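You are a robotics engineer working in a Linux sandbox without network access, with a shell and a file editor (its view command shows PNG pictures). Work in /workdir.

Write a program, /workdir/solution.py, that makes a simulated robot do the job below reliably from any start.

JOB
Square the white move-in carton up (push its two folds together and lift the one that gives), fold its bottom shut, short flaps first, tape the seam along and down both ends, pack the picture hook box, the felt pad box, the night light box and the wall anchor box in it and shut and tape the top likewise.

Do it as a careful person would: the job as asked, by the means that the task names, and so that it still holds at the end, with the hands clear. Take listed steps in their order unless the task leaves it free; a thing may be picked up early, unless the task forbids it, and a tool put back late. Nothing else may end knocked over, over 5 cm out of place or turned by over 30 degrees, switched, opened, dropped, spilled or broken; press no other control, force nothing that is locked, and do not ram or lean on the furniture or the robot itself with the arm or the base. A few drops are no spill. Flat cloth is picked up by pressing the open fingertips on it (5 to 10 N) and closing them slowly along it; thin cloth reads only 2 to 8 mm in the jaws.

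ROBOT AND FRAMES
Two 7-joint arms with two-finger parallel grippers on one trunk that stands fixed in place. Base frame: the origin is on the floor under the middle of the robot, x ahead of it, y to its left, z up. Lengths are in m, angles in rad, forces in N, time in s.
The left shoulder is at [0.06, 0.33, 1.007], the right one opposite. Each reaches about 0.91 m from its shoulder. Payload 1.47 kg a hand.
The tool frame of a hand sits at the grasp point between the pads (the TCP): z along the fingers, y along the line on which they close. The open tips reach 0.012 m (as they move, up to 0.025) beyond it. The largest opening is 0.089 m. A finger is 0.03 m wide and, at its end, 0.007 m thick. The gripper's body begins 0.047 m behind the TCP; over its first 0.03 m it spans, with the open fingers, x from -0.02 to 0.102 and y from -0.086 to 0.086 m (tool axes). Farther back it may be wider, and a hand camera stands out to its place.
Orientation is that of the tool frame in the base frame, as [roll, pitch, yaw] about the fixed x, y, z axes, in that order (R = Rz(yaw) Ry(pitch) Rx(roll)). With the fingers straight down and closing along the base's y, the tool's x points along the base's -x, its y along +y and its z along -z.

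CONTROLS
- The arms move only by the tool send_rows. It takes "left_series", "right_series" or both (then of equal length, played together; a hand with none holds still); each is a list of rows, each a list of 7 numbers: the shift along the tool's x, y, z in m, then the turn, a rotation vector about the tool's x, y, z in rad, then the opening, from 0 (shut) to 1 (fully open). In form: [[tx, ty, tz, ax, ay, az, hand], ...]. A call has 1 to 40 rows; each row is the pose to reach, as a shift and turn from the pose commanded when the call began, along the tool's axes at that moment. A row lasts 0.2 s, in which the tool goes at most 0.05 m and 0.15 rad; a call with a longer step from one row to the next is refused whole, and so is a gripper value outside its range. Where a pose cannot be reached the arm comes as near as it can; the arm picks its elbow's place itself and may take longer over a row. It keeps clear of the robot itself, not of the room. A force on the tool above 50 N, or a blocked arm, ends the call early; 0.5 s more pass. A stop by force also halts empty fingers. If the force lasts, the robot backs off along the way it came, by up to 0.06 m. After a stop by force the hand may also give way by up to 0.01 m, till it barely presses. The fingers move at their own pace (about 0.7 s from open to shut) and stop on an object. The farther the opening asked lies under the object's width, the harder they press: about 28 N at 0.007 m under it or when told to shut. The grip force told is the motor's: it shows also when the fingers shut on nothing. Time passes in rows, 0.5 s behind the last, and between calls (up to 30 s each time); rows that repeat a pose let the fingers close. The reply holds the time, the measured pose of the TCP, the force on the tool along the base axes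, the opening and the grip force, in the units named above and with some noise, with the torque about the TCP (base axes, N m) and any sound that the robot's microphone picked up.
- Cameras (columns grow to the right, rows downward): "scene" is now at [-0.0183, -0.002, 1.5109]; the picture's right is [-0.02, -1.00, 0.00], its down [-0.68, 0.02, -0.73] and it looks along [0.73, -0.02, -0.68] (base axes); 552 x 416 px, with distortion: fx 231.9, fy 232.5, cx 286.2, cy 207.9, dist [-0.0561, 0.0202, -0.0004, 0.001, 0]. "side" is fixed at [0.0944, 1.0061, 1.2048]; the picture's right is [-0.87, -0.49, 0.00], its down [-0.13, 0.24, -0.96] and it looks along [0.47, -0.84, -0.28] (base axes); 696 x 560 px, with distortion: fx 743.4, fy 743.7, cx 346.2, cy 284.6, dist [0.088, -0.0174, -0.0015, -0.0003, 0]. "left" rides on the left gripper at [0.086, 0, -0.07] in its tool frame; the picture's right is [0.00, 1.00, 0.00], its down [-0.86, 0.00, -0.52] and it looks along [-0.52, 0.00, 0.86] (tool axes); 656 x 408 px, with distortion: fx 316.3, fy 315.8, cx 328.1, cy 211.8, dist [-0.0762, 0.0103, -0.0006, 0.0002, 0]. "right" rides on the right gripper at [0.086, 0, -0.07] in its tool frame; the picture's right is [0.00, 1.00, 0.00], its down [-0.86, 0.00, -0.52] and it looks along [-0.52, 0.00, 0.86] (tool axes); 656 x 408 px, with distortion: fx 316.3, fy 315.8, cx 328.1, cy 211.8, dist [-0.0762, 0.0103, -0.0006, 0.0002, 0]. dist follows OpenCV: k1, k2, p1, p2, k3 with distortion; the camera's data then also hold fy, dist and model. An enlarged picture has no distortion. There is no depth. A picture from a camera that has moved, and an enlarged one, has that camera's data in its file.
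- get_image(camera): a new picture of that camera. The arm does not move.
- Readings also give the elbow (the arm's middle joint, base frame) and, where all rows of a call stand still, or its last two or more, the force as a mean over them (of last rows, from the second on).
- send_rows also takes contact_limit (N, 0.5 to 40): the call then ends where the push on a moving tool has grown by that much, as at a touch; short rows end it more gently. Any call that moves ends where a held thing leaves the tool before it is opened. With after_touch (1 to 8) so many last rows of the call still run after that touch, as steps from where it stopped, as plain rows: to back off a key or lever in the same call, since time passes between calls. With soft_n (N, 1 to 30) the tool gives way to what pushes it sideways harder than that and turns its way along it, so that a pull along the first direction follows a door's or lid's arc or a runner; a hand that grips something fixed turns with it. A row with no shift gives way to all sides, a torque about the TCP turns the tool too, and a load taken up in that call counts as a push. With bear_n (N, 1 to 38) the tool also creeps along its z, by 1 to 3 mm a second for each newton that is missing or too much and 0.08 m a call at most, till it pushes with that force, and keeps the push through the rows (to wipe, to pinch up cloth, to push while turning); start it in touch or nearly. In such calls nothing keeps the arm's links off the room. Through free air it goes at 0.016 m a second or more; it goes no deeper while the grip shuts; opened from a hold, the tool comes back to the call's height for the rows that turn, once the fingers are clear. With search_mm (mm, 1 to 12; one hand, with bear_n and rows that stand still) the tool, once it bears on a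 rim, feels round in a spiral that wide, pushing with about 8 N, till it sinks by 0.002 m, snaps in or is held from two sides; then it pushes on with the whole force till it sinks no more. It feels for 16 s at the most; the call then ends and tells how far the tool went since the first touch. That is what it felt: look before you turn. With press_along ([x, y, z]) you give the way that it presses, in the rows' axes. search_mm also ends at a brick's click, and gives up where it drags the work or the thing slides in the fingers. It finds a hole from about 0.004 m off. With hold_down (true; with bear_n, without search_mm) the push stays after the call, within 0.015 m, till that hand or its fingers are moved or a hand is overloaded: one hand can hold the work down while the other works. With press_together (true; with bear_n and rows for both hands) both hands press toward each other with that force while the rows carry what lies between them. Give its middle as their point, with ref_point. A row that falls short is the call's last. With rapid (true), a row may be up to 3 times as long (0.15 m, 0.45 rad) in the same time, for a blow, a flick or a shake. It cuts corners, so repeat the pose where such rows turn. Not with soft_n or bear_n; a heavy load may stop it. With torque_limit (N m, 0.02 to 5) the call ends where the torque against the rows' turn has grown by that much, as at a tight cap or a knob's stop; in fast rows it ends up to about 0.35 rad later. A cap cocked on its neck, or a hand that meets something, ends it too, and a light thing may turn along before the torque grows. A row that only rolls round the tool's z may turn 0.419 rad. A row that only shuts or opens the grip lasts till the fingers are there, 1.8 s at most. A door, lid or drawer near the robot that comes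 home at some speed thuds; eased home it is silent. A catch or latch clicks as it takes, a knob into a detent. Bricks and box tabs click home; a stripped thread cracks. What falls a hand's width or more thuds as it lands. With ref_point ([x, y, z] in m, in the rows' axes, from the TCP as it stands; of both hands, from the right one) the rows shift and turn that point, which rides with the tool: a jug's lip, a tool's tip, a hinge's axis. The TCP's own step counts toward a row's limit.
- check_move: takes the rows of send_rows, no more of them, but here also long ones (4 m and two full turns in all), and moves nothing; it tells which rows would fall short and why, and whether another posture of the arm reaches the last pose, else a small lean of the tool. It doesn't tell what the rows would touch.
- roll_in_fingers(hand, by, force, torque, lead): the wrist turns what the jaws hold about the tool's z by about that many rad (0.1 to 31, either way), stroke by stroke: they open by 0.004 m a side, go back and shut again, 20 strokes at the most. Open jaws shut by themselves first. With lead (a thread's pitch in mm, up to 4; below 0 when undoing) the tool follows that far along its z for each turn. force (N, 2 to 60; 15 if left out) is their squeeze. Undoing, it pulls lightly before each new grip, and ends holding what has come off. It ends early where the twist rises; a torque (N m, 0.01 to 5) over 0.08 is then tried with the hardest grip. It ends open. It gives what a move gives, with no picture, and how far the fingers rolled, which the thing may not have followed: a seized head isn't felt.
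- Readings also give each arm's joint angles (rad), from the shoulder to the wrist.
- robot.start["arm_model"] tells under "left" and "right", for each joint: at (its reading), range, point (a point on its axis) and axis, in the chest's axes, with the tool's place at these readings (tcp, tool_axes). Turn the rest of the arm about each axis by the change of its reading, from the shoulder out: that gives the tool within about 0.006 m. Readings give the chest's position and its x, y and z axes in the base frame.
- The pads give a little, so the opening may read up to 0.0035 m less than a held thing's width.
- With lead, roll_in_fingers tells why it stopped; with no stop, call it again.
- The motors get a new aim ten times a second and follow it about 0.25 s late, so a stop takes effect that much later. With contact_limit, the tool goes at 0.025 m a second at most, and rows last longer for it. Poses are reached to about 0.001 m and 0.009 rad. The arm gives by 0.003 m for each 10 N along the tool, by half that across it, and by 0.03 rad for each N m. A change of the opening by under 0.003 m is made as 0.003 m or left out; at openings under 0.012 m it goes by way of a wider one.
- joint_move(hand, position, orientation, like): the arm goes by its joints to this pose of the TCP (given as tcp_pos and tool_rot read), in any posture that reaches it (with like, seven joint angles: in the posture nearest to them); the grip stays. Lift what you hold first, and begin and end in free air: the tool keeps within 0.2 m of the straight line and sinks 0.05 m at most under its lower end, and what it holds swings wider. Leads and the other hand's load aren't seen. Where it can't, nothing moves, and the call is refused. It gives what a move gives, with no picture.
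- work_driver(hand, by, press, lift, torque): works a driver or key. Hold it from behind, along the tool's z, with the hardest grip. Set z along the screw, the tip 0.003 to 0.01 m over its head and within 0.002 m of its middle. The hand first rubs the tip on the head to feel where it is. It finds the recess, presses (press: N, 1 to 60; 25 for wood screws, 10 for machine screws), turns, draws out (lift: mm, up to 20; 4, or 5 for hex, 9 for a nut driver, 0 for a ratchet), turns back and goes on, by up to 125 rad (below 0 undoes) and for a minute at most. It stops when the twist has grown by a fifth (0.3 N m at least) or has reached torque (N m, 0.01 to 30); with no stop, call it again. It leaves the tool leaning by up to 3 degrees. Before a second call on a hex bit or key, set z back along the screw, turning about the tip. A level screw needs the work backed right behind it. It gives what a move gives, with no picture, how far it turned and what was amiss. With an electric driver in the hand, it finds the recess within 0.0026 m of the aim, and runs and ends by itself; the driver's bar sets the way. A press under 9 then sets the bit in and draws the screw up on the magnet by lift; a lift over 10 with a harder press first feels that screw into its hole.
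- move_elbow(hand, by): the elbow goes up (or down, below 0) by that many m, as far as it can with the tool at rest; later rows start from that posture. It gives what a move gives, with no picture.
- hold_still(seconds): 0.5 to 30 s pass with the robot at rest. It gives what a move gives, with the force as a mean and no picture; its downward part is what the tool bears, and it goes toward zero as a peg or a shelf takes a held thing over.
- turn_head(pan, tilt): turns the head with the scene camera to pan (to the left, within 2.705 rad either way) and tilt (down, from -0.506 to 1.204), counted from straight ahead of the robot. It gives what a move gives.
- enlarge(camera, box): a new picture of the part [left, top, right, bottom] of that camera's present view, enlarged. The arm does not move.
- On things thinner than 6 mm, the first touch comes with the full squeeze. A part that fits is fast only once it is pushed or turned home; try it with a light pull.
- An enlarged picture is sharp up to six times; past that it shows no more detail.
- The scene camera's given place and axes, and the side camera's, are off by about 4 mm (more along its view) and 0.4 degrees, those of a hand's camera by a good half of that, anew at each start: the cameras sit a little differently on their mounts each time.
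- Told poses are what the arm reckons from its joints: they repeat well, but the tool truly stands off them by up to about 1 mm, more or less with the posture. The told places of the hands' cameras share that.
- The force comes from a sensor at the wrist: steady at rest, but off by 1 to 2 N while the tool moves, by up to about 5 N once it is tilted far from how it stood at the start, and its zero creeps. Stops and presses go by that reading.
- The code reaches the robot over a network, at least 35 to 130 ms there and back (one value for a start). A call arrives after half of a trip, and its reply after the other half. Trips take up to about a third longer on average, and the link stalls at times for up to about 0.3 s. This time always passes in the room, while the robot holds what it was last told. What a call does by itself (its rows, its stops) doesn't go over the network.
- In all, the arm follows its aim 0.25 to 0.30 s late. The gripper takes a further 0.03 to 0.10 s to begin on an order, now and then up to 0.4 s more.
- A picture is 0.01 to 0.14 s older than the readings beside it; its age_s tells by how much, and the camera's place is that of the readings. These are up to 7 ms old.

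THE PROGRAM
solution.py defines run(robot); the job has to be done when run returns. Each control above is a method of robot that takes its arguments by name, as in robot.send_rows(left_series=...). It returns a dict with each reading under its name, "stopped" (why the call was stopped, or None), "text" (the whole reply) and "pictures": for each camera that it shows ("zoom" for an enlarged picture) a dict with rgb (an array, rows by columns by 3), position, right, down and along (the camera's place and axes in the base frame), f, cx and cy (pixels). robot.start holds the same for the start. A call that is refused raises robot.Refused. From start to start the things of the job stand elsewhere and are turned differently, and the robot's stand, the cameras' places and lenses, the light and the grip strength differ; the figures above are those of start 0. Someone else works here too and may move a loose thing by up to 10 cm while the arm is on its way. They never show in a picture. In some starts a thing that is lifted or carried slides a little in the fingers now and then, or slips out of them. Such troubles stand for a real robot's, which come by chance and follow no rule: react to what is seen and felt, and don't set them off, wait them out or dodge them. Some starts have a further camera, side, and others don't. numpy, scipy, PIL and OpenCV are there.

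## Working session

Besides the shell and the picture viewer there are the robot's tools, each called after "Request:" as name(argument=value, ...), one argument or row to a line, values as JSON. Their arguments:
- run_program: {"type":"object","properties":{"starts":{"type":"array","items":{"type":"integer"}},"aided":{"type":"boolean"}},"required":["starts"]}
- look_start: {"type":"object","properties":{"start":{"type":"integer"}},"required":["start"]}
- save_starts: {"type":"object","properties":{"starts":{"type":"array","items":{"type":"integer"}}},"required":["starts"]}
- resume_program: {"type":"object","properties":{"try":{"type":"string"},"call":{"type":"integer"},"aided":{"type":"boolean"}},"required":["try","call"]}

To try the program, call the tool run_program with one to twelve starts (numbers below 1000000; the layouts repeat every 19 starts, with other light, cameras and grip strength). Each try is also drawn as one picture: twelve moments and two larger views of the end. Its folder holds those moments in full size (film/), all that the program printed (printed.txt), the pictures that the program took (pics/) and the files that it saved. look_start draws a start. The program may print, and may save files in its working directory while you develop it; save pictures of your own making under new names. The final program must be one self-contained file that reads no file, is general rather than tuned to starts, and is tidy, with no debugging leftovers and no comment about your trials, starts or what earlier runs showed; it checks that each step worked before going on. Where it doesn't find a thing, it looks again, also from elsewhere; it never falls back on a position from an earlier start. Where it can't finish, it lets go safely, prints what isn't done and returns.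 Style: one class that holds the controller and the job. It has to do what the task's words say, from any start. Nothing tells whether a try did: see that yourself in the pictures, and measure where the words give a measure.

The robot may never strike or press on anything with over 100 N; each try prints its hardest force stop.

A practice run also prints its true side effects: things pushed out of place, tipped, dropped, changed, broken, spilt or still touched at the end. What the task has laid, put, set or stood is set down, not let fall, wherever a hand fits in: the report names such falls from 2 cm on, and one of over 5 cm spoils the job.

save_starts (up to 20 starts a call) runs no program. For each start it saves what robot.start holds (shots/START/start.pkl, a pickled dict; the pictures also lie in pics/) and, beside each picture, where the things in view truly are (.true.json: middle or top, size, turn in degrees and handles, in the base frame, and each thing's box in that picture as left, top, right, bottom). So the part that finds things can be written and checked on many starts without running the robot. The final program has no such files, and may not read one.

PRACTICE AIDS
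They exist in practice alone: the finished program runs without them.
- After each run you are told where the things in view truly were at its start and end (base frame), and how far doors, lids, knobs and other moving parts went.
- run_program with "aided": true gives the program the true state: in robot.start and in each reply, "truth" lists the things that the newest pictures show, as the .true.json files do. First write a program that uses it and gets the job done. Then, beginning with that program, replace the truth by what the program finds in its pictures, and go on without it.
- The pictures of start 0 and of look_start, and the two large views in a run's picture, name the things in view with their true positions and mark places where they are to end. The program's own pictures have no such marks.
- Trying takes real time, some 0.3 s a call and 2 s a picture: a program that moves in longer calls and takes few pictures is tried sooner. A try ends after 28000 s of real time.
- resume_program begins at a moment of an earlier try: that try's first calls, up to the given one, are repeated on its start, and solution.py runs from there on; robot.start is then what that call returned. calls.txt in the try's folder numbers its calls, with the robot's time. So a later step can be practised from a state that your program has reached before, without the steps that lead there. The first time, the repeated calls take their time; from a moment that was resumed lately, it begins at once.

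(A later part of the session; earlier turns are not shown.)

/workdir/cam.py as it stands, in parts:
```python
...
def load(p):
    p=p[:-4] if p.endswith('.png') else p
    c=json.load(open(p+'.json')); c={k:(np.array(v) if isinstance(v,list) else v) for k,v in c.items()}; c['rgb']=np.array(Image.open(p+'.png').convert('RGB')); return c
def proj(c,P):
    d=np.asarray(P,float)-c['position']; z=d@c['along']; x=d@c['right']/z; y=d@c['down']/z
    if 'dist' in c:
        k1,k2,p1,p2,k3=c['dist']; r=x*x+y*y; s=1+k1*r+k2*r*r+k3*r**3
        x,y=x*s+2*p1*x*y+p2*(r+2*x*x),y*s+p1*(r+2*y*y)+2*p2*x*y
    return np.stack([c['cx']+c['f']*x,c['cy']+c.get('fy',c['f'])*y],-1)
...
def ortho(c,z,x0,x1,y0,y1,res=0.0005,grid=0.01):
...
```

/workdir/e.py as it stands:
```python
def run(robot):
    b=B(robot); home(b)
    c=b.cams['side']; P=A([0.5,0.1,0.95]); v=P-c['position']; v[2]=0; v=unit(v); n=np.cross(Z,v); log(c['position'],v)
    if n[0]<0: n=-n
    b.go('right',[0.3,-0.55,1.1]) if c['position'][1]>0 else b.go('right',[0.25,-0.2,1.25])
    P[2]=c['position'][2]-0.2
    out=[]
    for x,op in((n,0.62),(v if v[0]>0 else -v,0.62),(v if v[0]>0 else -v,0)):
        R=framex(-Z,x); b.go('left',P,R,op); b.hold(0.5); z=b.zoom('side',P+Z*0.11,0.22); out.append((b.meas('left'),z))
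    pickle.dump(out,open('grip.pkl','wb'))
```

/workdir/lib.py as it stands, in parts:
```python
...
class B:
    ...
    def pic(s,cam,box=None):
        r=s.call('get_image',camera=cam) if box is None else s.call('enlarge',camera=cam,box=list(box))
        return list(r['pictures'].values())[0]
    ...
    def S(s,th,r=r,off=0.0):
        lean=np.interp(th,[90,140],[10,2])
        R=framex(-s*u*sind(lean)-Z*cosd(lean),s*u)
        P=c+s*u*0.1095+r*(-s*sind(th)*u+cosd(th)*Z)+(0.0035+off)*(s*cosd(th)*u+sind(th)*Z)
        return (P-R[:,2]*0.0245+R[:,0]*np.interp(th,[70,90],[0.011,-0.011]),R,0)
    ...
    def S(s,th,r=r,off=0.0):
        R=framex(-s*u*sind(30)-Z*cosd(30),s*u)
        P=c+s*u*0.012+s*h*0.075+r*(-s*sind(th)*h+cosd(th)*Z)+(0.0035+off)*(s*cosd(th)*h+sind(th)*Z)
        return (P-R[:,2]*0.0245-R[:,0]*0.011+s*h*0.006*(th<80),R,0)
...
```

Request:
run_program(
  starts=[1],
  aided=true,
)

```text
start 1: the program crashed; ended at 13 s after 6 calls; force stops 0; side effects: none; picture: runs/024_start1/film.png
truly, at the start (base frame, m): picture hook box middle [0.652, 0.213, 0.766], turned -79.0 degrees; white move-in carton inside top [0.545, -0.23, 0.818], turned -90.0 degrees; felt pad box middle [0.674, 0.099, 0.763], turned -79.0 degrees; night light box middle [0.75, 0.233, 0.768], turned -79.0 degrees; wall anchor box middle [0.772, 0.119, 0.765], turned -79.0 degrees; white move-in carton left bottom flap middle [0.505, -0.195, 0.748], turned to 0.0 degrees (shut 90.0, open 0.0); white move-in carton front bottom flap middle [0.501, -0.23, 0.742], turned to 0.0 degrees (shut 90.0, open 0.0); white move-in carton left wall middle [0.59, -0.195, 0.748], turned to 2.0 degrees (shut 90.0, open 0.0); white move-in carton back bottom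 flap middle [0.501, -0.38, 0.751], turned to 0.0 degrees (shut 90.0, open 0.0); white move-in carton right bottom flap middle [0.505, -0.415, 0.744], turned to -0.0 degrees (shut 90.0, open 0.0); white move-in carton back wall middle [0.59, -0.38, 0.751], turned to 178.0 degrees (shut 90.0, open 0.0); white move-in carton left top flap middle [0.675, -0.195, 0.748], turned to 0.0 degrees (shut 90.0, open 0.0); white move-in carton front top flap middle [0.679, -0.23, 0.742], turned to 0.0 degrees (shut 90.0, open 0.0); white move-in carton right wall middle [0.59, -0.415, 0.744], turned to 2.0 degrees (shut 90.0, open 0.0); white move-in carton back top flap middle [0.679, -0.38, 0.751], turned to 0.0 degrees (shut 90.0, open 0.0); white move-in carton right top flap middle [0.675, -0.415, 0.744], turned to -0.0 degrees (shut 90.0, open 0.0)
truly, at the end (base frame, m): picture hook box middle [0.652, 0.213, 0.766], turned -79.0 degrees; white move-in carton inside top [0.545, -0.23, 0.818], turned -90.0 degrees; felt pad box middle [0.674, 0.099, 0.763], turned -79.0 degrees; night light box middle [0.75, 0.233, 0.768], turned -79.0 degrees; wall anchor box middle [0.772, 0.119, 0.765], turned -79.0 degrees; spares board middle [0.712, 0.166, 0.744], turned -79.0 degrees; white move-in carton left bottom flap middle [0.505, -0.195, 0.748], turned to 0.0 degrees (shut 90.0, open 0.0); white move-in carton left wall middle [0.59, -0.195, 0.748], turned to 2.0 degrees (shut 90.0, open 0.0); white move-in carton front bottom flap middle [0.501, -0.23, 0.742], turned to 0.0 degrees (shut 90.0, open 0.0); white move-in carton left top flap middle [0.675, -0.195, 0.748], turned to 0.0 degrees (shut 90.0, open 0.0); white move-in carton front top flap middle [0.679, -0.23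, 0.742], turned to 0.0 degrees (shut 90.0, open 0.0)
truly, parts that move: white move-in carton left bottom flap turns from 90 (shut) to 0 (open) degrees: 0 at the start, 0 to 0 on the way, 0 at the end; white move-in carton front bottom flap turns from 90 (shut) to 0 (open) degrees: 0 at the start, 0 to 0 on the way, 0 at the end; white move-in carton left wall turns from 90 (shut) to 0 (open) degrees: 2 at the start, 2 to 2 on the way, 2 at the end; white move-in carton back bottom flap turns from 90 (shut) to 0 (open) degrees: 0 at the start, 0 to 0 on the way, 0 at the end; white move-in carton right bottom flap turns from 90 (shut) to 0 (open) degrees: -0 at the start, -0 to -0 on the way, -0 at the end; white move-in carton back wall turns from 90 (shut) to 0 (open) degrees: 178 at the start, 178 to 178 on the way, 178 at the end; white move-in carton left top flap turns from 90 (shut) to 0 (open) degrees: 0 at the start, 0 to 0 on the way, 0 at the end; white move-in carton front top flap turns from 90 (shut) to 0 (open) degrees: 0 at the start, 0 to 0 on the way, 0 at the end
Traceback (most recent call last):
  File "solution.py", line 166, in run
    R=framex(-Z,x); b.go('left',P,R,op); b.hold(0.5); z=b.zoom('side',P+Z*0.11,0.22); out.append((b.meas('left'),z))
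                                                        ~~~~~~^^^^^^^^^^^^^^^^^^^^^^
  File "solution.py", line 49, in zoom
    return s.pic(cam,[int(u-w),int(v-0.77*w),int(u+w),int(v+0.77*w)])
           ~~~~~^^^^^^^^^^^^^^^^^^^^^^^^^^^^^^^^^^^^^^^^^^^^^^^^^^^^^
  File "solution.py", line 43, in pic
    r=s.call('get_image',camera=cam) if box is None else s.call('enlarge',camera=cam,box=list(box))
                                                         ~~~~~~^^^^^^^^^^^^^^^^^^^^^^^^^^^^^^^^^^^^
  File "solution.py", line 39, in call
    r=getattr(s.r,name)(**kw); s.n+=1; s.note(r)
Refused: -52 is not a number from 0 to 560
```

```bash
cd /workdir; cat > t.py <<'E'
from cam import *
import pickle,glob
d=sorted(glob.glob('runs/*'))[-1]; out=pickle.load(open(d+'/grip.pkl','rb')); ims=[]
for k,((p,R),c) in enumerate(out):
    c={a:(np.array(v) if isinstance(v,list) else v) for a,v in c.items()}
    ax=R[:,0] if k==0 else R[:,1]; res=0.0005
    s=np.arange(-0.13,0.13,res); z=np.arange(-0.28,0.04,res); Zg,S=np.meshgrid(z,s,indexing='ij')
    uv=proj(c,p+S[...,None]*ax+Zg[...,None]*R[:,2]).astype(np.float32); im=cv2.remap(c['rgb'],uv[...,0],uv[...,1],cv2.INTER_CUBIC)
    im=(255*(im/255.)**0.6).astype(np.uint8)
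    for zz in np.arange(-0.28,0.041,0.02):
        r=int(round((zz+0.28)/res)); cv2.putText(im,'%d'%round(zz*1000),(0,r),0,0.4,(255,255,0),1)
        for ss in np.arange(-0.12,0.121,0.02): cv2.circle(im,(int(round((ss+0.13)/res)),r),2 if abs(ss)<1e-6 else 1,(0,255,0),-1)
    ims.append(im)
Image.fromarray(np.hstack(ims)).save('v/a.png')
E
python3 t.py
```

```text
Traceback (most recent call last):
  File "/workdir/t.py", line 3, in <module>
    d=sorted(glob.glob('runs/*'))[-1]; out=pickle.load(open(d+'/grip.pkl','rb')); ims=[]
                                                       ~~~~^^^^^^^^^^^^^^^^^^^^
FileNotFoundError: [Errno 2] No such file or directory: 'runs/024_start1/grip.pkl'
```

View /workdir/v/a.png

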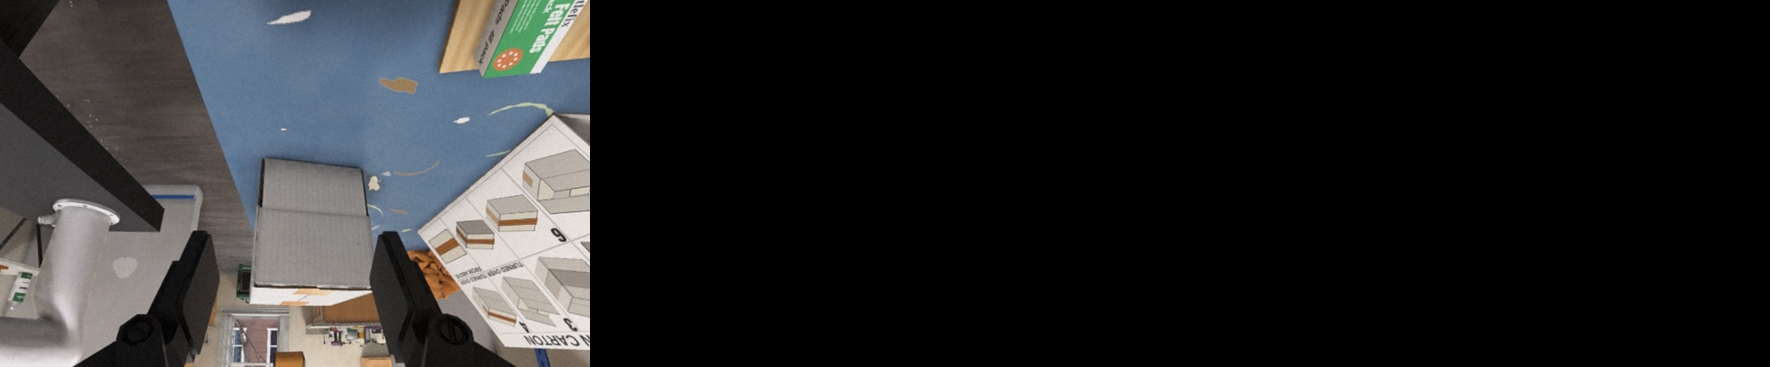

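```bash
cd /workdir; python3 - <<'E'
s=open('lib.py').read()
s=s.replace("return s.pic(cam,[int(u-w),int(v-0.77*w),int(u+w),int(v+0.77*w)])","H,W=c['rgb'].shape[:2]; return s.pic(cam,[max(0,int(u-w)),max(0,int(v-0.77*w)),min(W,int(u+w)),min(H,int(v+0.77*w))])")
open('lib.py','w').write(s)
E
sed -i 's/P\[2\]=c\[.position.\]\[2\]-0.2/P=A([0.55,0.0,0.80])/; s/P+Z\*0.11,0.22/P+Z*0.11,0.2/; s/b.go(.right.,\[0.3,-0.55,1.1\]).*/b.go("right",[0.3,-0.3,1.3])/' e.py; cat lib.py e.py > solution.py; cat runs/024_start1/log.txt | tail -7 | cut -c1-150; python3 - <<'E'
import json,numpy as np
for s in range(19):
    T={}
    for f in('scene','side','left','right'):
        try: T.update({t['name'].replace('white move-in carton','C').strip():t for t in json.load(open(f'/workdir/shots/{s}/pics/000_{f}.true.json'))['things']})
        except FileNotFoundError: pass
    c=T.get('C front bottom flap'); d=T.get('C front top flap') or T.get('C left top flap')
    g=T.get('red tape gun'); b=T.get('spares board'); p=T.get('carton leaflet'); c=T.get('C') or T.get('C inside')
    print(s,c['name'][-6:],c.get('centre') or c.get('top'),c['yaw'],'gun',g and (g['centre'],g['yaw']),'board',b and (b['centre'],b['yaw']),'plac',p and (p['centre'],p['yaw']), T.get('night light box',{}).get('size'))
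E
```

```text
   q [-0.014, -0.298, -0.054, 2.107, -0.014, 1.333, -0.061]
2 t=6.9 L[0.4498, 0.2495, 1.0502] F[0.0, 0.2, 0.0] w0.0888 jm | lw=2 rw=2
   q [0.072, -0.276, 0.115, 2.086, 0.033, 1.332, 0.173]
[ 0.0687 -0.8283  1.1753] [0.4214 0.9069 0.    ]
3 t=9.3 R[0.2499, -0.2006, 1.2491] F[0.2, 0.2, -0.1] w0.0888  | 
4 t=11.7 L[0.5011, 0.1019, 0.9761] F[0.3, 0.0, -0.3] w0.0548  | lw=2
5 t=12.8 L[0.501, 0.1017, 0.976] F[0.2, 0.0, -0.3] w0.0548 R[0.2495, -0.2004, 1.2493] F[0.0, 0.0, 0.1] w0.0888 hold | lw=2
0 carton [0.69, -0.23, 0.742] -90.0 gun None board ([0.755, 0.223, 0.744], -172.0) plac None [0.078, 0.056, 0.038]
1 inside [0.545, -0.23, 0.818] -90.0 gun None board None plac None [0.078, 0.056, 0.038]
2 carton [0.688, -0.151, 0.742] -96.0 gun None board ([0.664, 0.172, 0.744], 56.0) plac None [0.078, 0.056, 0.038]
3 carton [0.597, -0.313, 0.742] -79.0 gun None board None plac None [0.078, 0.056, 0.038]
4 carton [0.628, -0.256, 0.742] -120.0 gun None board None plac None [0.078, 0.056, 0.038]
5 inside [0.591, -0.152, 0.818] -87.0 gun None board None plac None [0.078, 0.056, 0.038]
6 carton [0.666, -0.107, 0.742] -107.0 gun None board ([0.577, 0.275, 0.744], -17.0) plac None [0.078, 0.056, 0.038]
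7 carton [0.632, -0.18, 0.742] -96.0 gun None board ([0.629, 0.155, 0.744], 173.0) plac None [0.078, 0.056, 0.038]
8 carton [0.69, -0.18, 0.742] -90.0 gun None board ([0.653, 0.233, 0.744], 39.0) plac None [0.078, 0.056, 0.038]
9 carton [0.645, -0.234, 0.742] -100.0 gun ([0.586, -0.562, 0.769], 7.0) board ([0.637, 0.058, 0.744], -175.0) plac None [0.078, 0.056, 0.038]
10 carton [0.655, -0.277, 0.742] -106.0 gun None board ([0.594, 0.198, 0.744], 78.0) plac None [0.078, 0.056, 0.038]
11 carton [0.59, -0.28, 0.742] -90.0 gun None board ([0.598, -0.016, 0.744], -79.0) plac None [0.078, 0.056, 0.038]
12 carton [0.59, -0.28, 0.742] -90.0 gun ([0.62, -0.625, 0.769], 0.0) board None plac None [0.078, 0.056, 0.038]
13 carton [0.6, -0.183, 0.742] -91.0 gun None board ([0.637, 0.058, 0.744], 179.0) plac None [0.078, 0.056, 0.038]
14 carton [0.596, -0.222, 0.742] -68.0 gun None board ([0.606, 0.097, 0.744], -134.0) plac None [0.078, 0.056, 0.038]
15 carton [0.709, -0.347, 0.742] 90.0 gun None board ([0.644, 0.098, 0.744], 79.0) plac None [0.078, 0.056, 0.038]
16 carton [0.625, -0.072, 0.742] -79.0 gun None board None plac None [0.078, 0.056, 0.038]
17 carton [0.552, -0.173, 0.742] -69.0 gun None board ([0.552, 0.229, 0.744], 106.0) plac None [0.078, 0.056, 0.038]
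18 carton [0.669, -0.174, 0.742] -83.0 gun None board None plac None [0.078, 0.056, 0.038]
```

Request:
resume_program(
  try="024_start1",
  call=2,
)

```text
start 1: the program crashed; ended at 9 s after 2 calls; force stops 0; side effects: none; picture: runs/025_start1/film.png
truly, at the start (base frame, m): picture hook box middle [0.652, 0.213, 0.766], turned -79.0 degrees; white move-in carton inside top [0.545, -0.23, 0.818], turned -90.0 degrees; felt pad box middle [0.674, 0.099, 0.763], turned -79.0 degrees; night light box middle [0.75, 0.233, 0.768], turned -79.0 degrees; wall anchor box middle [0.772, 0.119, 0.765], turned -79.0 degrees; white move-in carton left bottom flap middle [0.505, -0.195, 0.748], turned to 0.0 degrees (shut 90.0, open 0.0); white move-in carton front bottom flap middle [0.501, -0.23, 0.742], turned to 0.0 degrees (shut 90.0, open 0.0); white move-in carton left wall middle [0.59, -0.195, 0.748], turned to 2.0 degrees (shut 90.0, open 0.0); white move-in carton back bottom flap middle [0.501, -0.38, 0.751], turned to 0.0 degrees (shut 90.0, open 0.0); white move-in carton right bottom flap middle [0.505, -0.415, 0.744], turned to -0.0 degrees (shut 90.0, open 0.0); white move-in carton back wall middle [0.59, -0.38, 0.751], turned to 178.0 degrees (shut 90.0, open 0.0); white move-in carton left top flap middle [0.675, -0.195, 0.748], turned to 0.0 degrees (shut 90.0, open 0.0); white move-in carton front top flap middle [0.679, -0.23, 0.742], turned to 0.0 degrees (shut 90.0, open 0.0); white move-in carton right wall middle [0.59, -0.415, 0.744], turned to 2.0 degrees (shut 90.0, open 0.0); white move-in carton back top flap middle [0.679, -0.38, 0.751], turned to 0.0 degrees (shut 90.0, open 0.0); white move-in carton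 right top flap middle [0.675, -0.415, 0.744], turned to -0.0 degrees (shut 90.0, open 0.0)
truly, at the end (base frame, m): picture hook box middle [0.652, 0.213, 0.766], turned -79.0 degrees; white move-in carton inside top [0.545, -0.23, 0.818], turned -90.0 degrees; felt pad box middle [0.674, 0.099, 0.763], turned -79.0 degrees; night light box middle [0.75, 0.233, 0.768], turned -79.0 degrees; wall anchor box middle [0.772, 0.119, 0.765], turned -79.0 degrees; white move-in carton back bottom flap middle [0.501, -0.38, 0.751], turned to 0.0 degrees (shut 90.0, open 0.0); white move-in carton right bottom flap middle [0.505, -0.415, 0.744], turned to -0.0 degrees (shut 90.0, open 0.0); white move-in carton back wall middle [0.59, -0.38, 0.751], turned to 178.0 degrees (shut 90.0, open 0.0); white move-in carton front bottom flap middle [0.501, -0.23, 0.742], turned to 0.0 degrees (shut 90.0, open 0.0); white move-in carton right wall middle [0.59, -0.415, 0.744], turned to 2.0 degrees (shut 90.0, open 0.0); white move-in carton left bottom flap middle [0.505, -0.195, 0.748], turned to 0.0 degrees (shut 90.0, open 0.0); white move-in carton left wall middle [0.59, -0.195, 0.748], turned to 2.0 degrees (shut 90.0, open 0.0); white move-in carton back top flap middle [0.679, -0.38, 0.751], turned to 0.0 degrees (shut 90.0, open 0.0); white move-in carton right top flap middle [0.675, -0.415, 0.744], turned to -0.0 degrees (shut 90.0, open 0.0); red tape gun middle [0.619, -0.575, 0.769], turned 0.0 degrees; white move-in carton front top flap middle [0.679, -0.23, 0.742], turned to 0.0 degrees (shut 90.0, open 0.0)
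truly, parts that move: white move-in carton left bottom flap turns from 90 (shut) to 0 (open) degrees: 0 at the start, 0 to 0 on the way, 0 at the end; white move-in carton front bottom flap turns from 90 (shut) to 0 (open) degrees: 0 at the start, 0 to 0 on the way, 0 at the end; white move-in carton left wall turns from 90 (shut) to 0 (open) degrees: 2 at the start, 2 to 2 on the way, 2 at the end; white move-in carton back bottom flap turns from 90 (shut) to 0 (open) degrees: 0 at the start, 0 to 0 on the way, 0 at the end; white move-in carton right bottom flap turns from 90 (shut) to 0 (open) degrees: -0 at the start, -0 to -0 on the way, -0 at the end; white move-in carton back wall turns from 90 (shut) to 0 (open) degrees: 178 at the start, 178 to 178 on the way, 178 at the end; white move-in carton left top flap turns from 90 (shut) to 0 (open) degrees: 0 at the start, 0 to 0 on the way, 0 at the end; white move-in carton front top flap turns from 90 (shut) to 0 (open) degrees: 0 at the start, 0 to 0 on the way, 0 at the end
Traceback (most recent call last):
  File "solution.py", line 160, in run
    c=b.cams['side']; P=A([0.5,0.1,0.95]); v=P-c['position']; v[2]=0; v=unit(v); n=np.cross(Z,v); log(c['position'],v)
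      ~~~~~~^^^^^^^^
KeyError: 'side'
```

```bash
cd /workdir; python3 t.py
```

```text
Traceback (most recent call last):
  File "/workdir/t.py", line 3, in <module>
    d=sorted(glob.glob('runs/*'))[-1]; out=pickle.load(open(d+'/grip.pkl','rb')); ims=[]
                                                       ~~~~^^^^^^^^^^^^^^^^^^^^
FileNotFoundError: [Errno 2] No such file or directory: 'runs/025_start1/grip.pkl'
```

View /workdir/v/a.png

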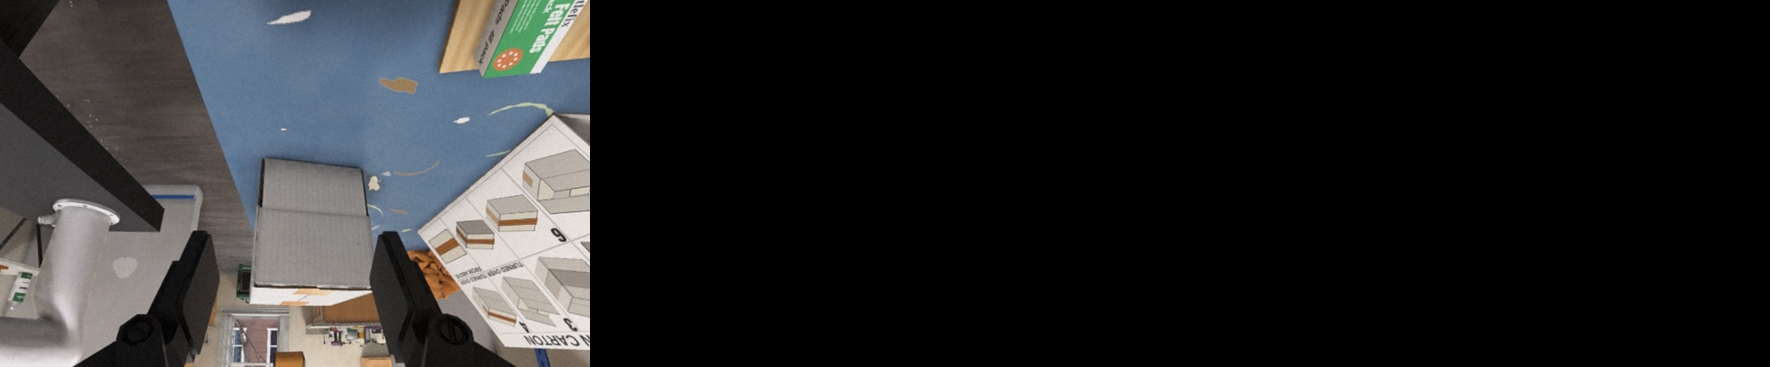

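```bash
cd /workdir; sed -i "s/b=B(robot); home(b)/b=B(robot)/; s/c=b.cams\['side'\]/c=b.pic('side')/" e.py; cat lib.py e.py > solution.py; rm v/a.png
```

```text
(no output)
```

Request:
resume_program(
  try="024_start1",
  call=2,
)

```text
start 1: the program ran to its end; ended at 22 s after 12 calls; force stops 0; side effects: none; picture: runs/026_start1/film.png
truly, at the start (base frame, m): picture hook box middle [0.652, 0.213, 0.766], turned -79.0 degrees; white move-in carton inside top [0.545, -0.23, 0.818], turned -90.0 degrees; felt pad box middle [0.674, 0.099, 0.763], turned -79.0 degrees; night light box middle [0.75, 0.233, 0.768], turned -79.0 degrees; wall anchor box middle [0.772, 0.119, 0.765], turned -79.0 degrees; white move-in carton left bottom flap middle [0.505, -0.195, 0.748], turned to 0.0 degrees (shut 90.0, open 0.0); white move-in carton front bottom flap middle [0.501, -0.23, 0.742], turned to 0.0 degrees (shut 90.0, open 0.0); white move-in carton left wall middle [0.59, -0.195, 0.748], turned to 2.0 degrees (shut 90.0, open 0.0); white move-in carton back bottom flap middle [0.501, -0.38, 0.751], turned to 0.0 degrees (shut 90.0, open 0.0); white move-in carton right bottom flap middle [0.505, -0.415, 0.744], turned to -0.0 degrees (shut 90.0, open 0.0); white move-in carton back wall middle [0.59, -0.38, 0.751], turned to 178.0 degrees (shut 90.0, open 0.0); white move-in carton left top flap middle [0.675, -0.195, 0.748], turned to 0.0 degrees (shut 90.0, open 0.0); white move-in carton front top flap middle [0.679, -0.23, 0.742], turned to 0.0 degrees (shut 90.0, open 0.0); white move-in carton right wall middle [0.59, -0.415, 0.744], turned to 2.0 degrees (shut 90.0, open 0.0); white move-in carton back top flap middle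 [0.679, -0.38, 0.751], turned to 0.0 degrees (shut 90.0, open 0.0); white move-in carton right top flap middle [0.675, -0.415, 0.744], turned to -0.0 degrees (shut 90.0, open 0.0)
truly, at the end (base frame, m): picture hook box middle [0.652, 0.213, 0.766], turned -79.0 degrees; white move-in carton inside top [0.545, -0.23, 0.818], turned -90.0 degrees; felt pad box middle [0.674, 0.099, 0.763], turned -79.0 degrees; night light box middle [0.75, 0.233, 0.768], turned -79.0 degrees; wall anchor box middle [0.772, 0.119, 0.765], turned -79.0 degrees; white move-in carton left wall middle [0.59, -0.195, 0.748], turned to 2.0 degrees (shut 90.0, open 0.0); white move-in carton left bottom flap middle [0.505, -0.195, 0.748], turned to 0.0 degrees (shut 90.0, open 0.0); spares board middle [0.712, 0.166, 0.744], turned -79.0 degrees; white move-in carton left top flap middle [0.675, -0.195, 0.748], turned to 0.0 degrees (shut 90.0, open 0.0); white move-in carton front bottom flap middle [0.501, -0.23, 0.742], turned to 0.0 degrees (shut 90.0, open 0.0); white move-in carton front top flap middle [0.679, -0.23, 0.742], turned to 0.0 degrees (shut 90.0, open 0.0); white move-in carton back wall middle [0.59, -0.38, 0.751], turned to 178.0 degrees (shut 90.0, open 0.0); white move-in carton back bottom flap middle [0.501, -0.38, 0.751], turned to 0.0 degrees (shut 90.0, open 0.0); white move-in carton back top flap middle [0.679, -0.38, 0.751], turned to 0.0 degrees (shut 90.0, open 0.0); carton leaflet middle [0.9, -0.23, 0.873], turned -90.0 degrees; white move-in carton right wall middle [0.59, -0.415, 0.744], turned to 2.0 degrees (shut 90.0, open 0.0)
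truly, parts that move: white move-in carton left bottom flap turns from 90 (shut) to 0 (open) degrees: 0 at the start, 0 to 0 on the way, 0 at the end; white move-in carton front bottom flap turns from 90 (shut) to 0 (open) degrees: 0 at the start, 0 to 0 on the way, 0 at the end; white move-in carton left wall turns from 90 (shut) to 0 (open) degrees: 2 at the start, 2 to 2 on the way, 2 at the end; white move-in carton back bottom flap turns from 90 (shut) to 0 (open) degrees: 0 at the start, 0 to 0 on the way, 0 at the end; white move-in carton right bottom flap turns from 90 (shut) to 0 (open) degrees: -0 at the start, -0 to -0 on the way, -0 at the end; white move-in carton back wall turns from 90 (shut) to 0 (open) degrees: 178 at the start, 178 to 178 on the way, 178 at the end; white move-in carton left top flap turns from 90 (shut) to 0 (open) degrees: 0 at the start, 0 to 0 on the way, 0 at the end; white move-in carton front top flap turns from 90 (shut) to 0 (open) degrees: 0 at the start, 0 to 0 on the way, 0 at the end
```

```bash
cd /workdir; python3 t.py
```

```text
(no output)
```

View /workdir/v/a.png

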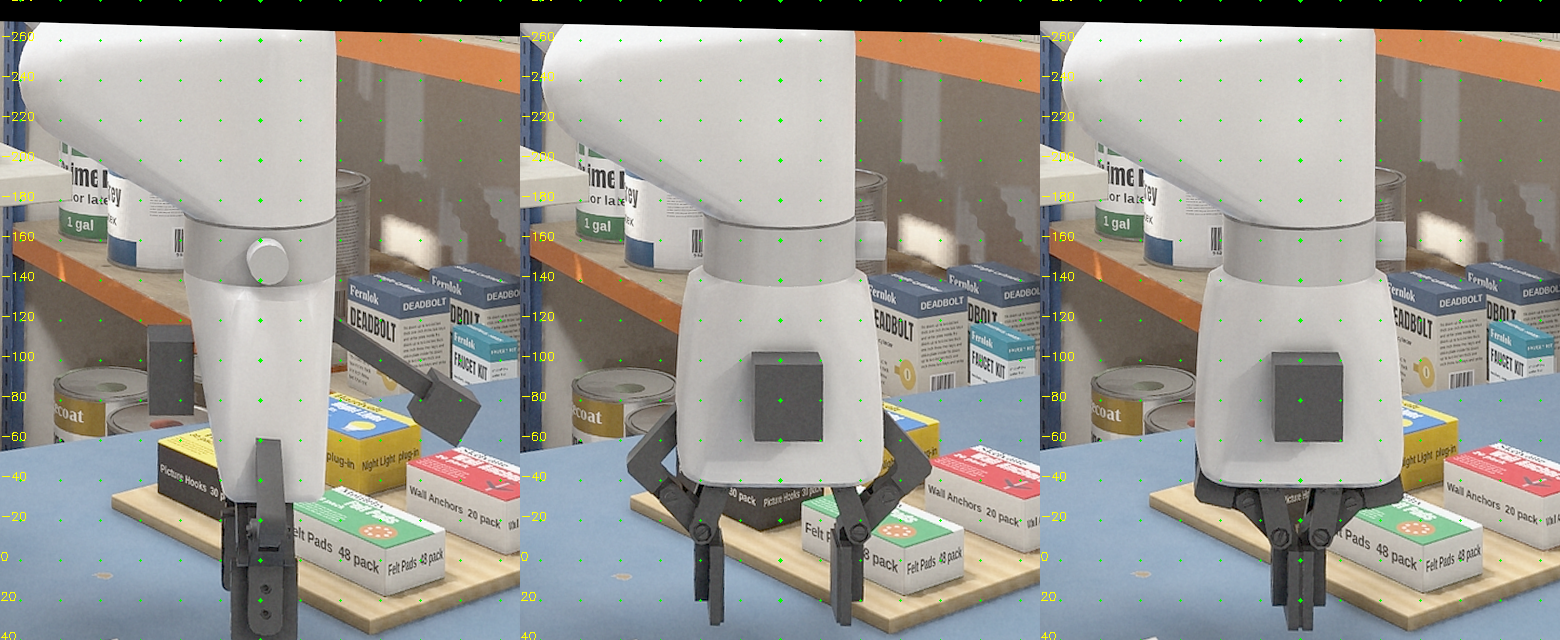

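```bash
cd /workdir
sed -n '/^def run/,$p' runs/014_start1/solution.py; cut -c1-210 runs/014_start1/log.txt; sed -n '/^def run/,$p' runs/015_start1/solution.py
```

```text
def run(robot):
    b=B(robot)
    b.zoom('scene',[0.6,-0.25,0.85],0.35)
    C=b.T['C']; c=A(C['centre']); u=A([cosd(C['yaw']),sind(C['yaw']),0]); h=np.cross(Z,u); c=c-0.03*h; c[2]=0.7435
    a=20; g=0.05
    Rr=framex(-u*sind(a)-Z*cosd(a),h); n=u*cosd(a)-Z*sind(a); Rl=framex(u*sind(15)-Z*cosd(15),h)
    def notch(ph,pre=0.004):
        P=c+u*(0.11+0.15*cosd(ph))+Z*0.15*sind(ph)
        drop=np.interp(ph,[25,70],[-0.0008,0.0135])
        L=P-Z*drop+u*(0.0035*sind(ph)-max(0,drop)*min(sind(a)/cosd(a),cosd(ph)/max(1e-3,sind(ph))))-(u*cosd(min(ph,45))+Z*sind(min(ph,45))*(ph>10))*pre
        return L-n*g/2-Rr[:,2]*reach(g)
    pl=tip(c-u*0.116,Rl)
    b.path(left=[(pl+Z*0.15-u*0.03,Rl,0),(pl-u*0.015+Z*0.02,),(pl-u*0.015+Z*0.005,)],right=[(notch(2,-0.012)+Z*0.15,Rr,g/0.089),(notch(2,-0.012)+Z*0.02,),(notch(2,-0.012),)])
    b.go('left',pl-u*0.015-Z*0.01,contact_limit=2,step=0.002)
    pl[2]=b.cmd['left'][0][2]+0.0003
    b.path(left=[(pl,)],right=[(notch(2,0.0),)],step=0.005)
    b.path(left=[(pl+u*0.008,)],right=[(notch(2,0.008),)],step=0.003)
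    b.zoom('scene',[0.6,-0.25,0.85],0.35)
    for a0,a1 in((2,5),(5,10),(10,20),(20,30),(30,50),(50,70),(70,90),(90,100)):
        b.path(right=[(notch(x,np.interp(x,[20,60],[0.008,0])),) for x in np.linspace(a0,a1,5)[1:]],left=[(pl+u*np.interp(x,[20,60],[0.008,0]),) for x in np.linspace(a0,a1,5)[1:]])
        if np.linalg.norm(b.last['right_ft_force'])>25: return
    b.zoom('scene',[0.6,-0.25,0.85],0.35)
    b.go('left',pl-u*0.08+Z*0.06)
    b.go('left',pl-u*0.2+Z*0.2)
    for top in(120,140):
        b.path(right=[(notch(x,0),) for x in range(100,top+1,5)])
        b.zoom('scene',[0.6,-0.25,0.85],0.35)
        b.path(right=[(notch(x,0),) for x in range(top,99,-5)])
        if top>130:
            b.path(right=[(notch(x,0),) for x in range(100,69,-5)]+[(notch(60,-0.02)+Z*0.04,)])
            b.hold(2)
    b.zoom('scene',[0.6,-0.25,0.85],0.35)
3 t=10.8 L[0.5585, -0.0927, 0.7717] F[0.1, 0.9, -0.6] w0.0 R[0.5586, -0.4868, 0.7796] F[0.1, 0.2, 0.0] w0.0499  | C[0.59, -0.23, 0.742]y-90.0t0 lw=2 rw=2
4 t=12.5 L[0.5588, -0.0925, 0.7652] F[0.2, 0.3, 0.0] w0.0  left OFF 0.0081 0.003 stopped in row 6 (left hand): the force on the tool changed by as much as was asked; the c | C[0.59, -0.23, 0.742]y-90.0t0 lw=2 r
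5 t=13.9 L[0.5598, -0.1081, 0.7652] F[0.2, 0.4, -0.4] w0.0 R[0.5586, -0.4746, 0.7794] F[0.0, -0.1, 0.2] w0.0499  | C[0.59, -0.23, 0.742]y-90.0t0 lw=2 rw=2
6 t=15.2 L[0.5625, -0.1106, 0.7654] F[-0.7, 8.0, 2.2] w0.0 R[0.5583, -0.4728, 0.7809] F[-0.3, -7.5, -0.1] w0.0512  lerr[ 0.0025  0.0051 -0.0001] rerr[-0.0017 -0.0065  0.0014] | C[0.592, -0.231, 0.742]y-90.0t0 l
8 t=16.7 L[0.5626, -0.1106, 0.7654] F[-0.8, 7.7, 1.7] w0.0 R[0.5581, -0.4727, 0.7881] F[0.1, -7.1, -0.2] w0.0512  lerr[ 0.0026  0.0051 -0.0001] rerr[-0.0019 -0.0066  0.0007] | C[0.592, -0.231, 0.744]y-90.0t1 lw
9 t=18.1 L[0.5627, -0.1105, 0.7654] F[-0.6, 7.7, 1.7] w0.0 R[0.5583, -0.4715, 0.802] F[-0.1, -7.7, 0.1] w0.0512  lerr[ 0.0027  0.0052 -0.0001] rerr[-0.0017 -0.0067  0.0017] | C[0.592, -0.231, 0.748]y-90.0t4 lw=
10 t=19.5 L[0.5628, -0.1102, 0.7654] F[-0.7, 8.5, 1.9] w0.0 R[0.5582, -0.4684, 0.8249] F[0.1, -9.9, 1.0] w0.052  lerr[ 0.0028  0.0055 -0.0001] rerr[-0.0018 -0.0095  0.002 ] | C[0.592, -0.23, 0.755]y-90.0t7 lw=2
11 t=21.0 L[0.563, -0.1076, 0.7654] F[-0.4, 9.5, 2.2] w0.0 R[0.5587, -0.4613, 0.8478] F[-0.2, -12.0, 2.0] w0.052  lerr[ 0.003   0.0061 -0.0001] rerr[-0.0013 -0.0108  0.0031] | C[0.592, -0.227, 0.762]y-90.0t11 l
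12 t=23.0 L[0.5628, -0.106, 0.7655] F[0.0, 6.2, 1.3] w0.0 R[0.5593, -0.4239, 0.8821] F[-0.2, -5.1, 2.0] w0.0508  lerr[0.0028 0.0037 0.    ] rerr[-0.0007 -0.0045  0.0023] | C[0.592, -0.23, 0.742]y-90.0t0 lw=46.9
13 t=24.4 L[0.5623, -0.1031, 0.7665] F[-1.0, 8.2, 2.5] w0.0 R[0.5602, -0.3822, 0.9093] F[-3.6, -8.4, 12.5] w0.0516  lerr[0.0023 0.0046 0.001 ] rerr[ 0.0002 -0.0082  0.0084] | C[0.592, -0.229, 0.742]y-90.0t0 lw=
14 t=25.8 L[0.5697, -0.092, 0.7684] F[-1.7, 25.3, 6.9] w0.0 R[0.5637, -0.3422, 0.9218] F[0.1, -16.7, 14.9] w0.0532  lerr[0.0097 0.0157 0.0029] rerr[ 0.0037 -0.0144  0.0118] | C[0.598, -0.235, 0.742]y-91.0t0 lw=
15 t=27.3 L[0.5654, -0.0999, 0.7651] F[-0.3, 13.4, 0.9] w0.0 R[0.5608, -0.3152, 0.9102] F[-0.3, -14.0, 2.5] w0.0528  lerr[ 0.0054  0.0078 -0.0004] rerr[ 0.0008 -0.0111  0.0025] | C[0.594, -0.291, 0.746]y-91.0t2
17 t=28.7 L[0.5599, -0.0278, 0.8247] F[-0.1, 0.8, -0.6] w0.0  | C[0.593, -0.262, 0.742]y-90.0t0 lw=111.8 rw=111.8
18 t=30.3 L[0.56, 0.0927, 0.9651] F[-0.1, 0.8, -0.8] w0.0  | C[0.593, -0.248, 0.742]y-91.0t0 lw=106.5 rw=106.5
19 t=32.0 R[0.5607, -0.2591, 0.8913] F[0.6, 0.6, 3.6] w0.0504  | C[0.595, -0.226, 0.742]y-92.0t0 lw=118.1 rw=118.1
21 t=33.7 R[0.5603, -0.304, 0.9076] F[0.0, -0.3, 0.8] w0.0499  | C[0.595, -0.226, 0.742]y-92.0t0 lw=98.4 rw=98.4
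22 t=36.1 R[0.563, -0.2299, 0.8643] F[-2.5, -3.6, 14.7] w0.0516  rerr[ 0.003  -0.0022  0.0079] | C[0.597, -0.225, 0.742]y-92.0t0 lw=135 rw=135
24 t=37.5 R[0.5601, -0.2493, 0.8809] F[0.1, 0.2, 1.1] w0.0499  right OFF 0.0610 0.005 stopped in row 4 (right hand): the held thing left the tool; the commanded pose is now the | C[0.593, -0.228, 0.742]y-91.0t0
25 t=40.1 R[0.5601, -0.4122, 0.9466] F[0.0, 0.3, -0.2] w0.0499  | C[0.595, -0.231, 0.742]y-91.0t0 lw=73.1 rw=73.1
26 t=42.7 L[0.5606, 0.0927, 0.9649] F[-0.1, 0.3, -0.7] w0.0 R[0.56, -0.4128, 0.9473] F[-0.1, 0.0, 0.0] w0.0499 hold | C[0.595, -0.231, 0.742]y-91.0t0 lw=73.1 rw=73.1
def run(robot):
    b=B(robot)
    b.go('right',b.cmd['right'][0]+[0,-0.03,0.08])
    roll(b,A([0.594,-0.253,0.817]),A([0.52,-0.21,0.865]),A([0,-1.,0]))
    b.hold(3)
```

```bash
cd /workdir; cat > t.py <<'E'
from cam import *
ims=[]
for s in range(19):
    c=load(f'shots/{s}/pics/000_scene'); im=ortho(c,0.745,0.3,1.1,-0.8,0.5,res=0.0033,grid=0)
    for x in np.arange(0.4,1.01,0.1):
        for y in np.arange(-0.7,0.41,0.1): cv2.circle(im,(int((0.5-y)/0.0033),int((1.1-x)/0.0033)),2 if abs(y)<.01 or abs(x-0.6)<.01 else 1,(0,255,0),-1)
    cv2.putText(im,str(s),(5,25),0,0.9,(255,255,0),2); ims.append(im)
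ims.append(ims[0]*0)
Image.fromarray(np.vstack([np.hstack(ims[i:i+4]) for i in range(0,20,4)])).save('v/ortho.png')
E
python3 t.py
```

```text
(no output)
```

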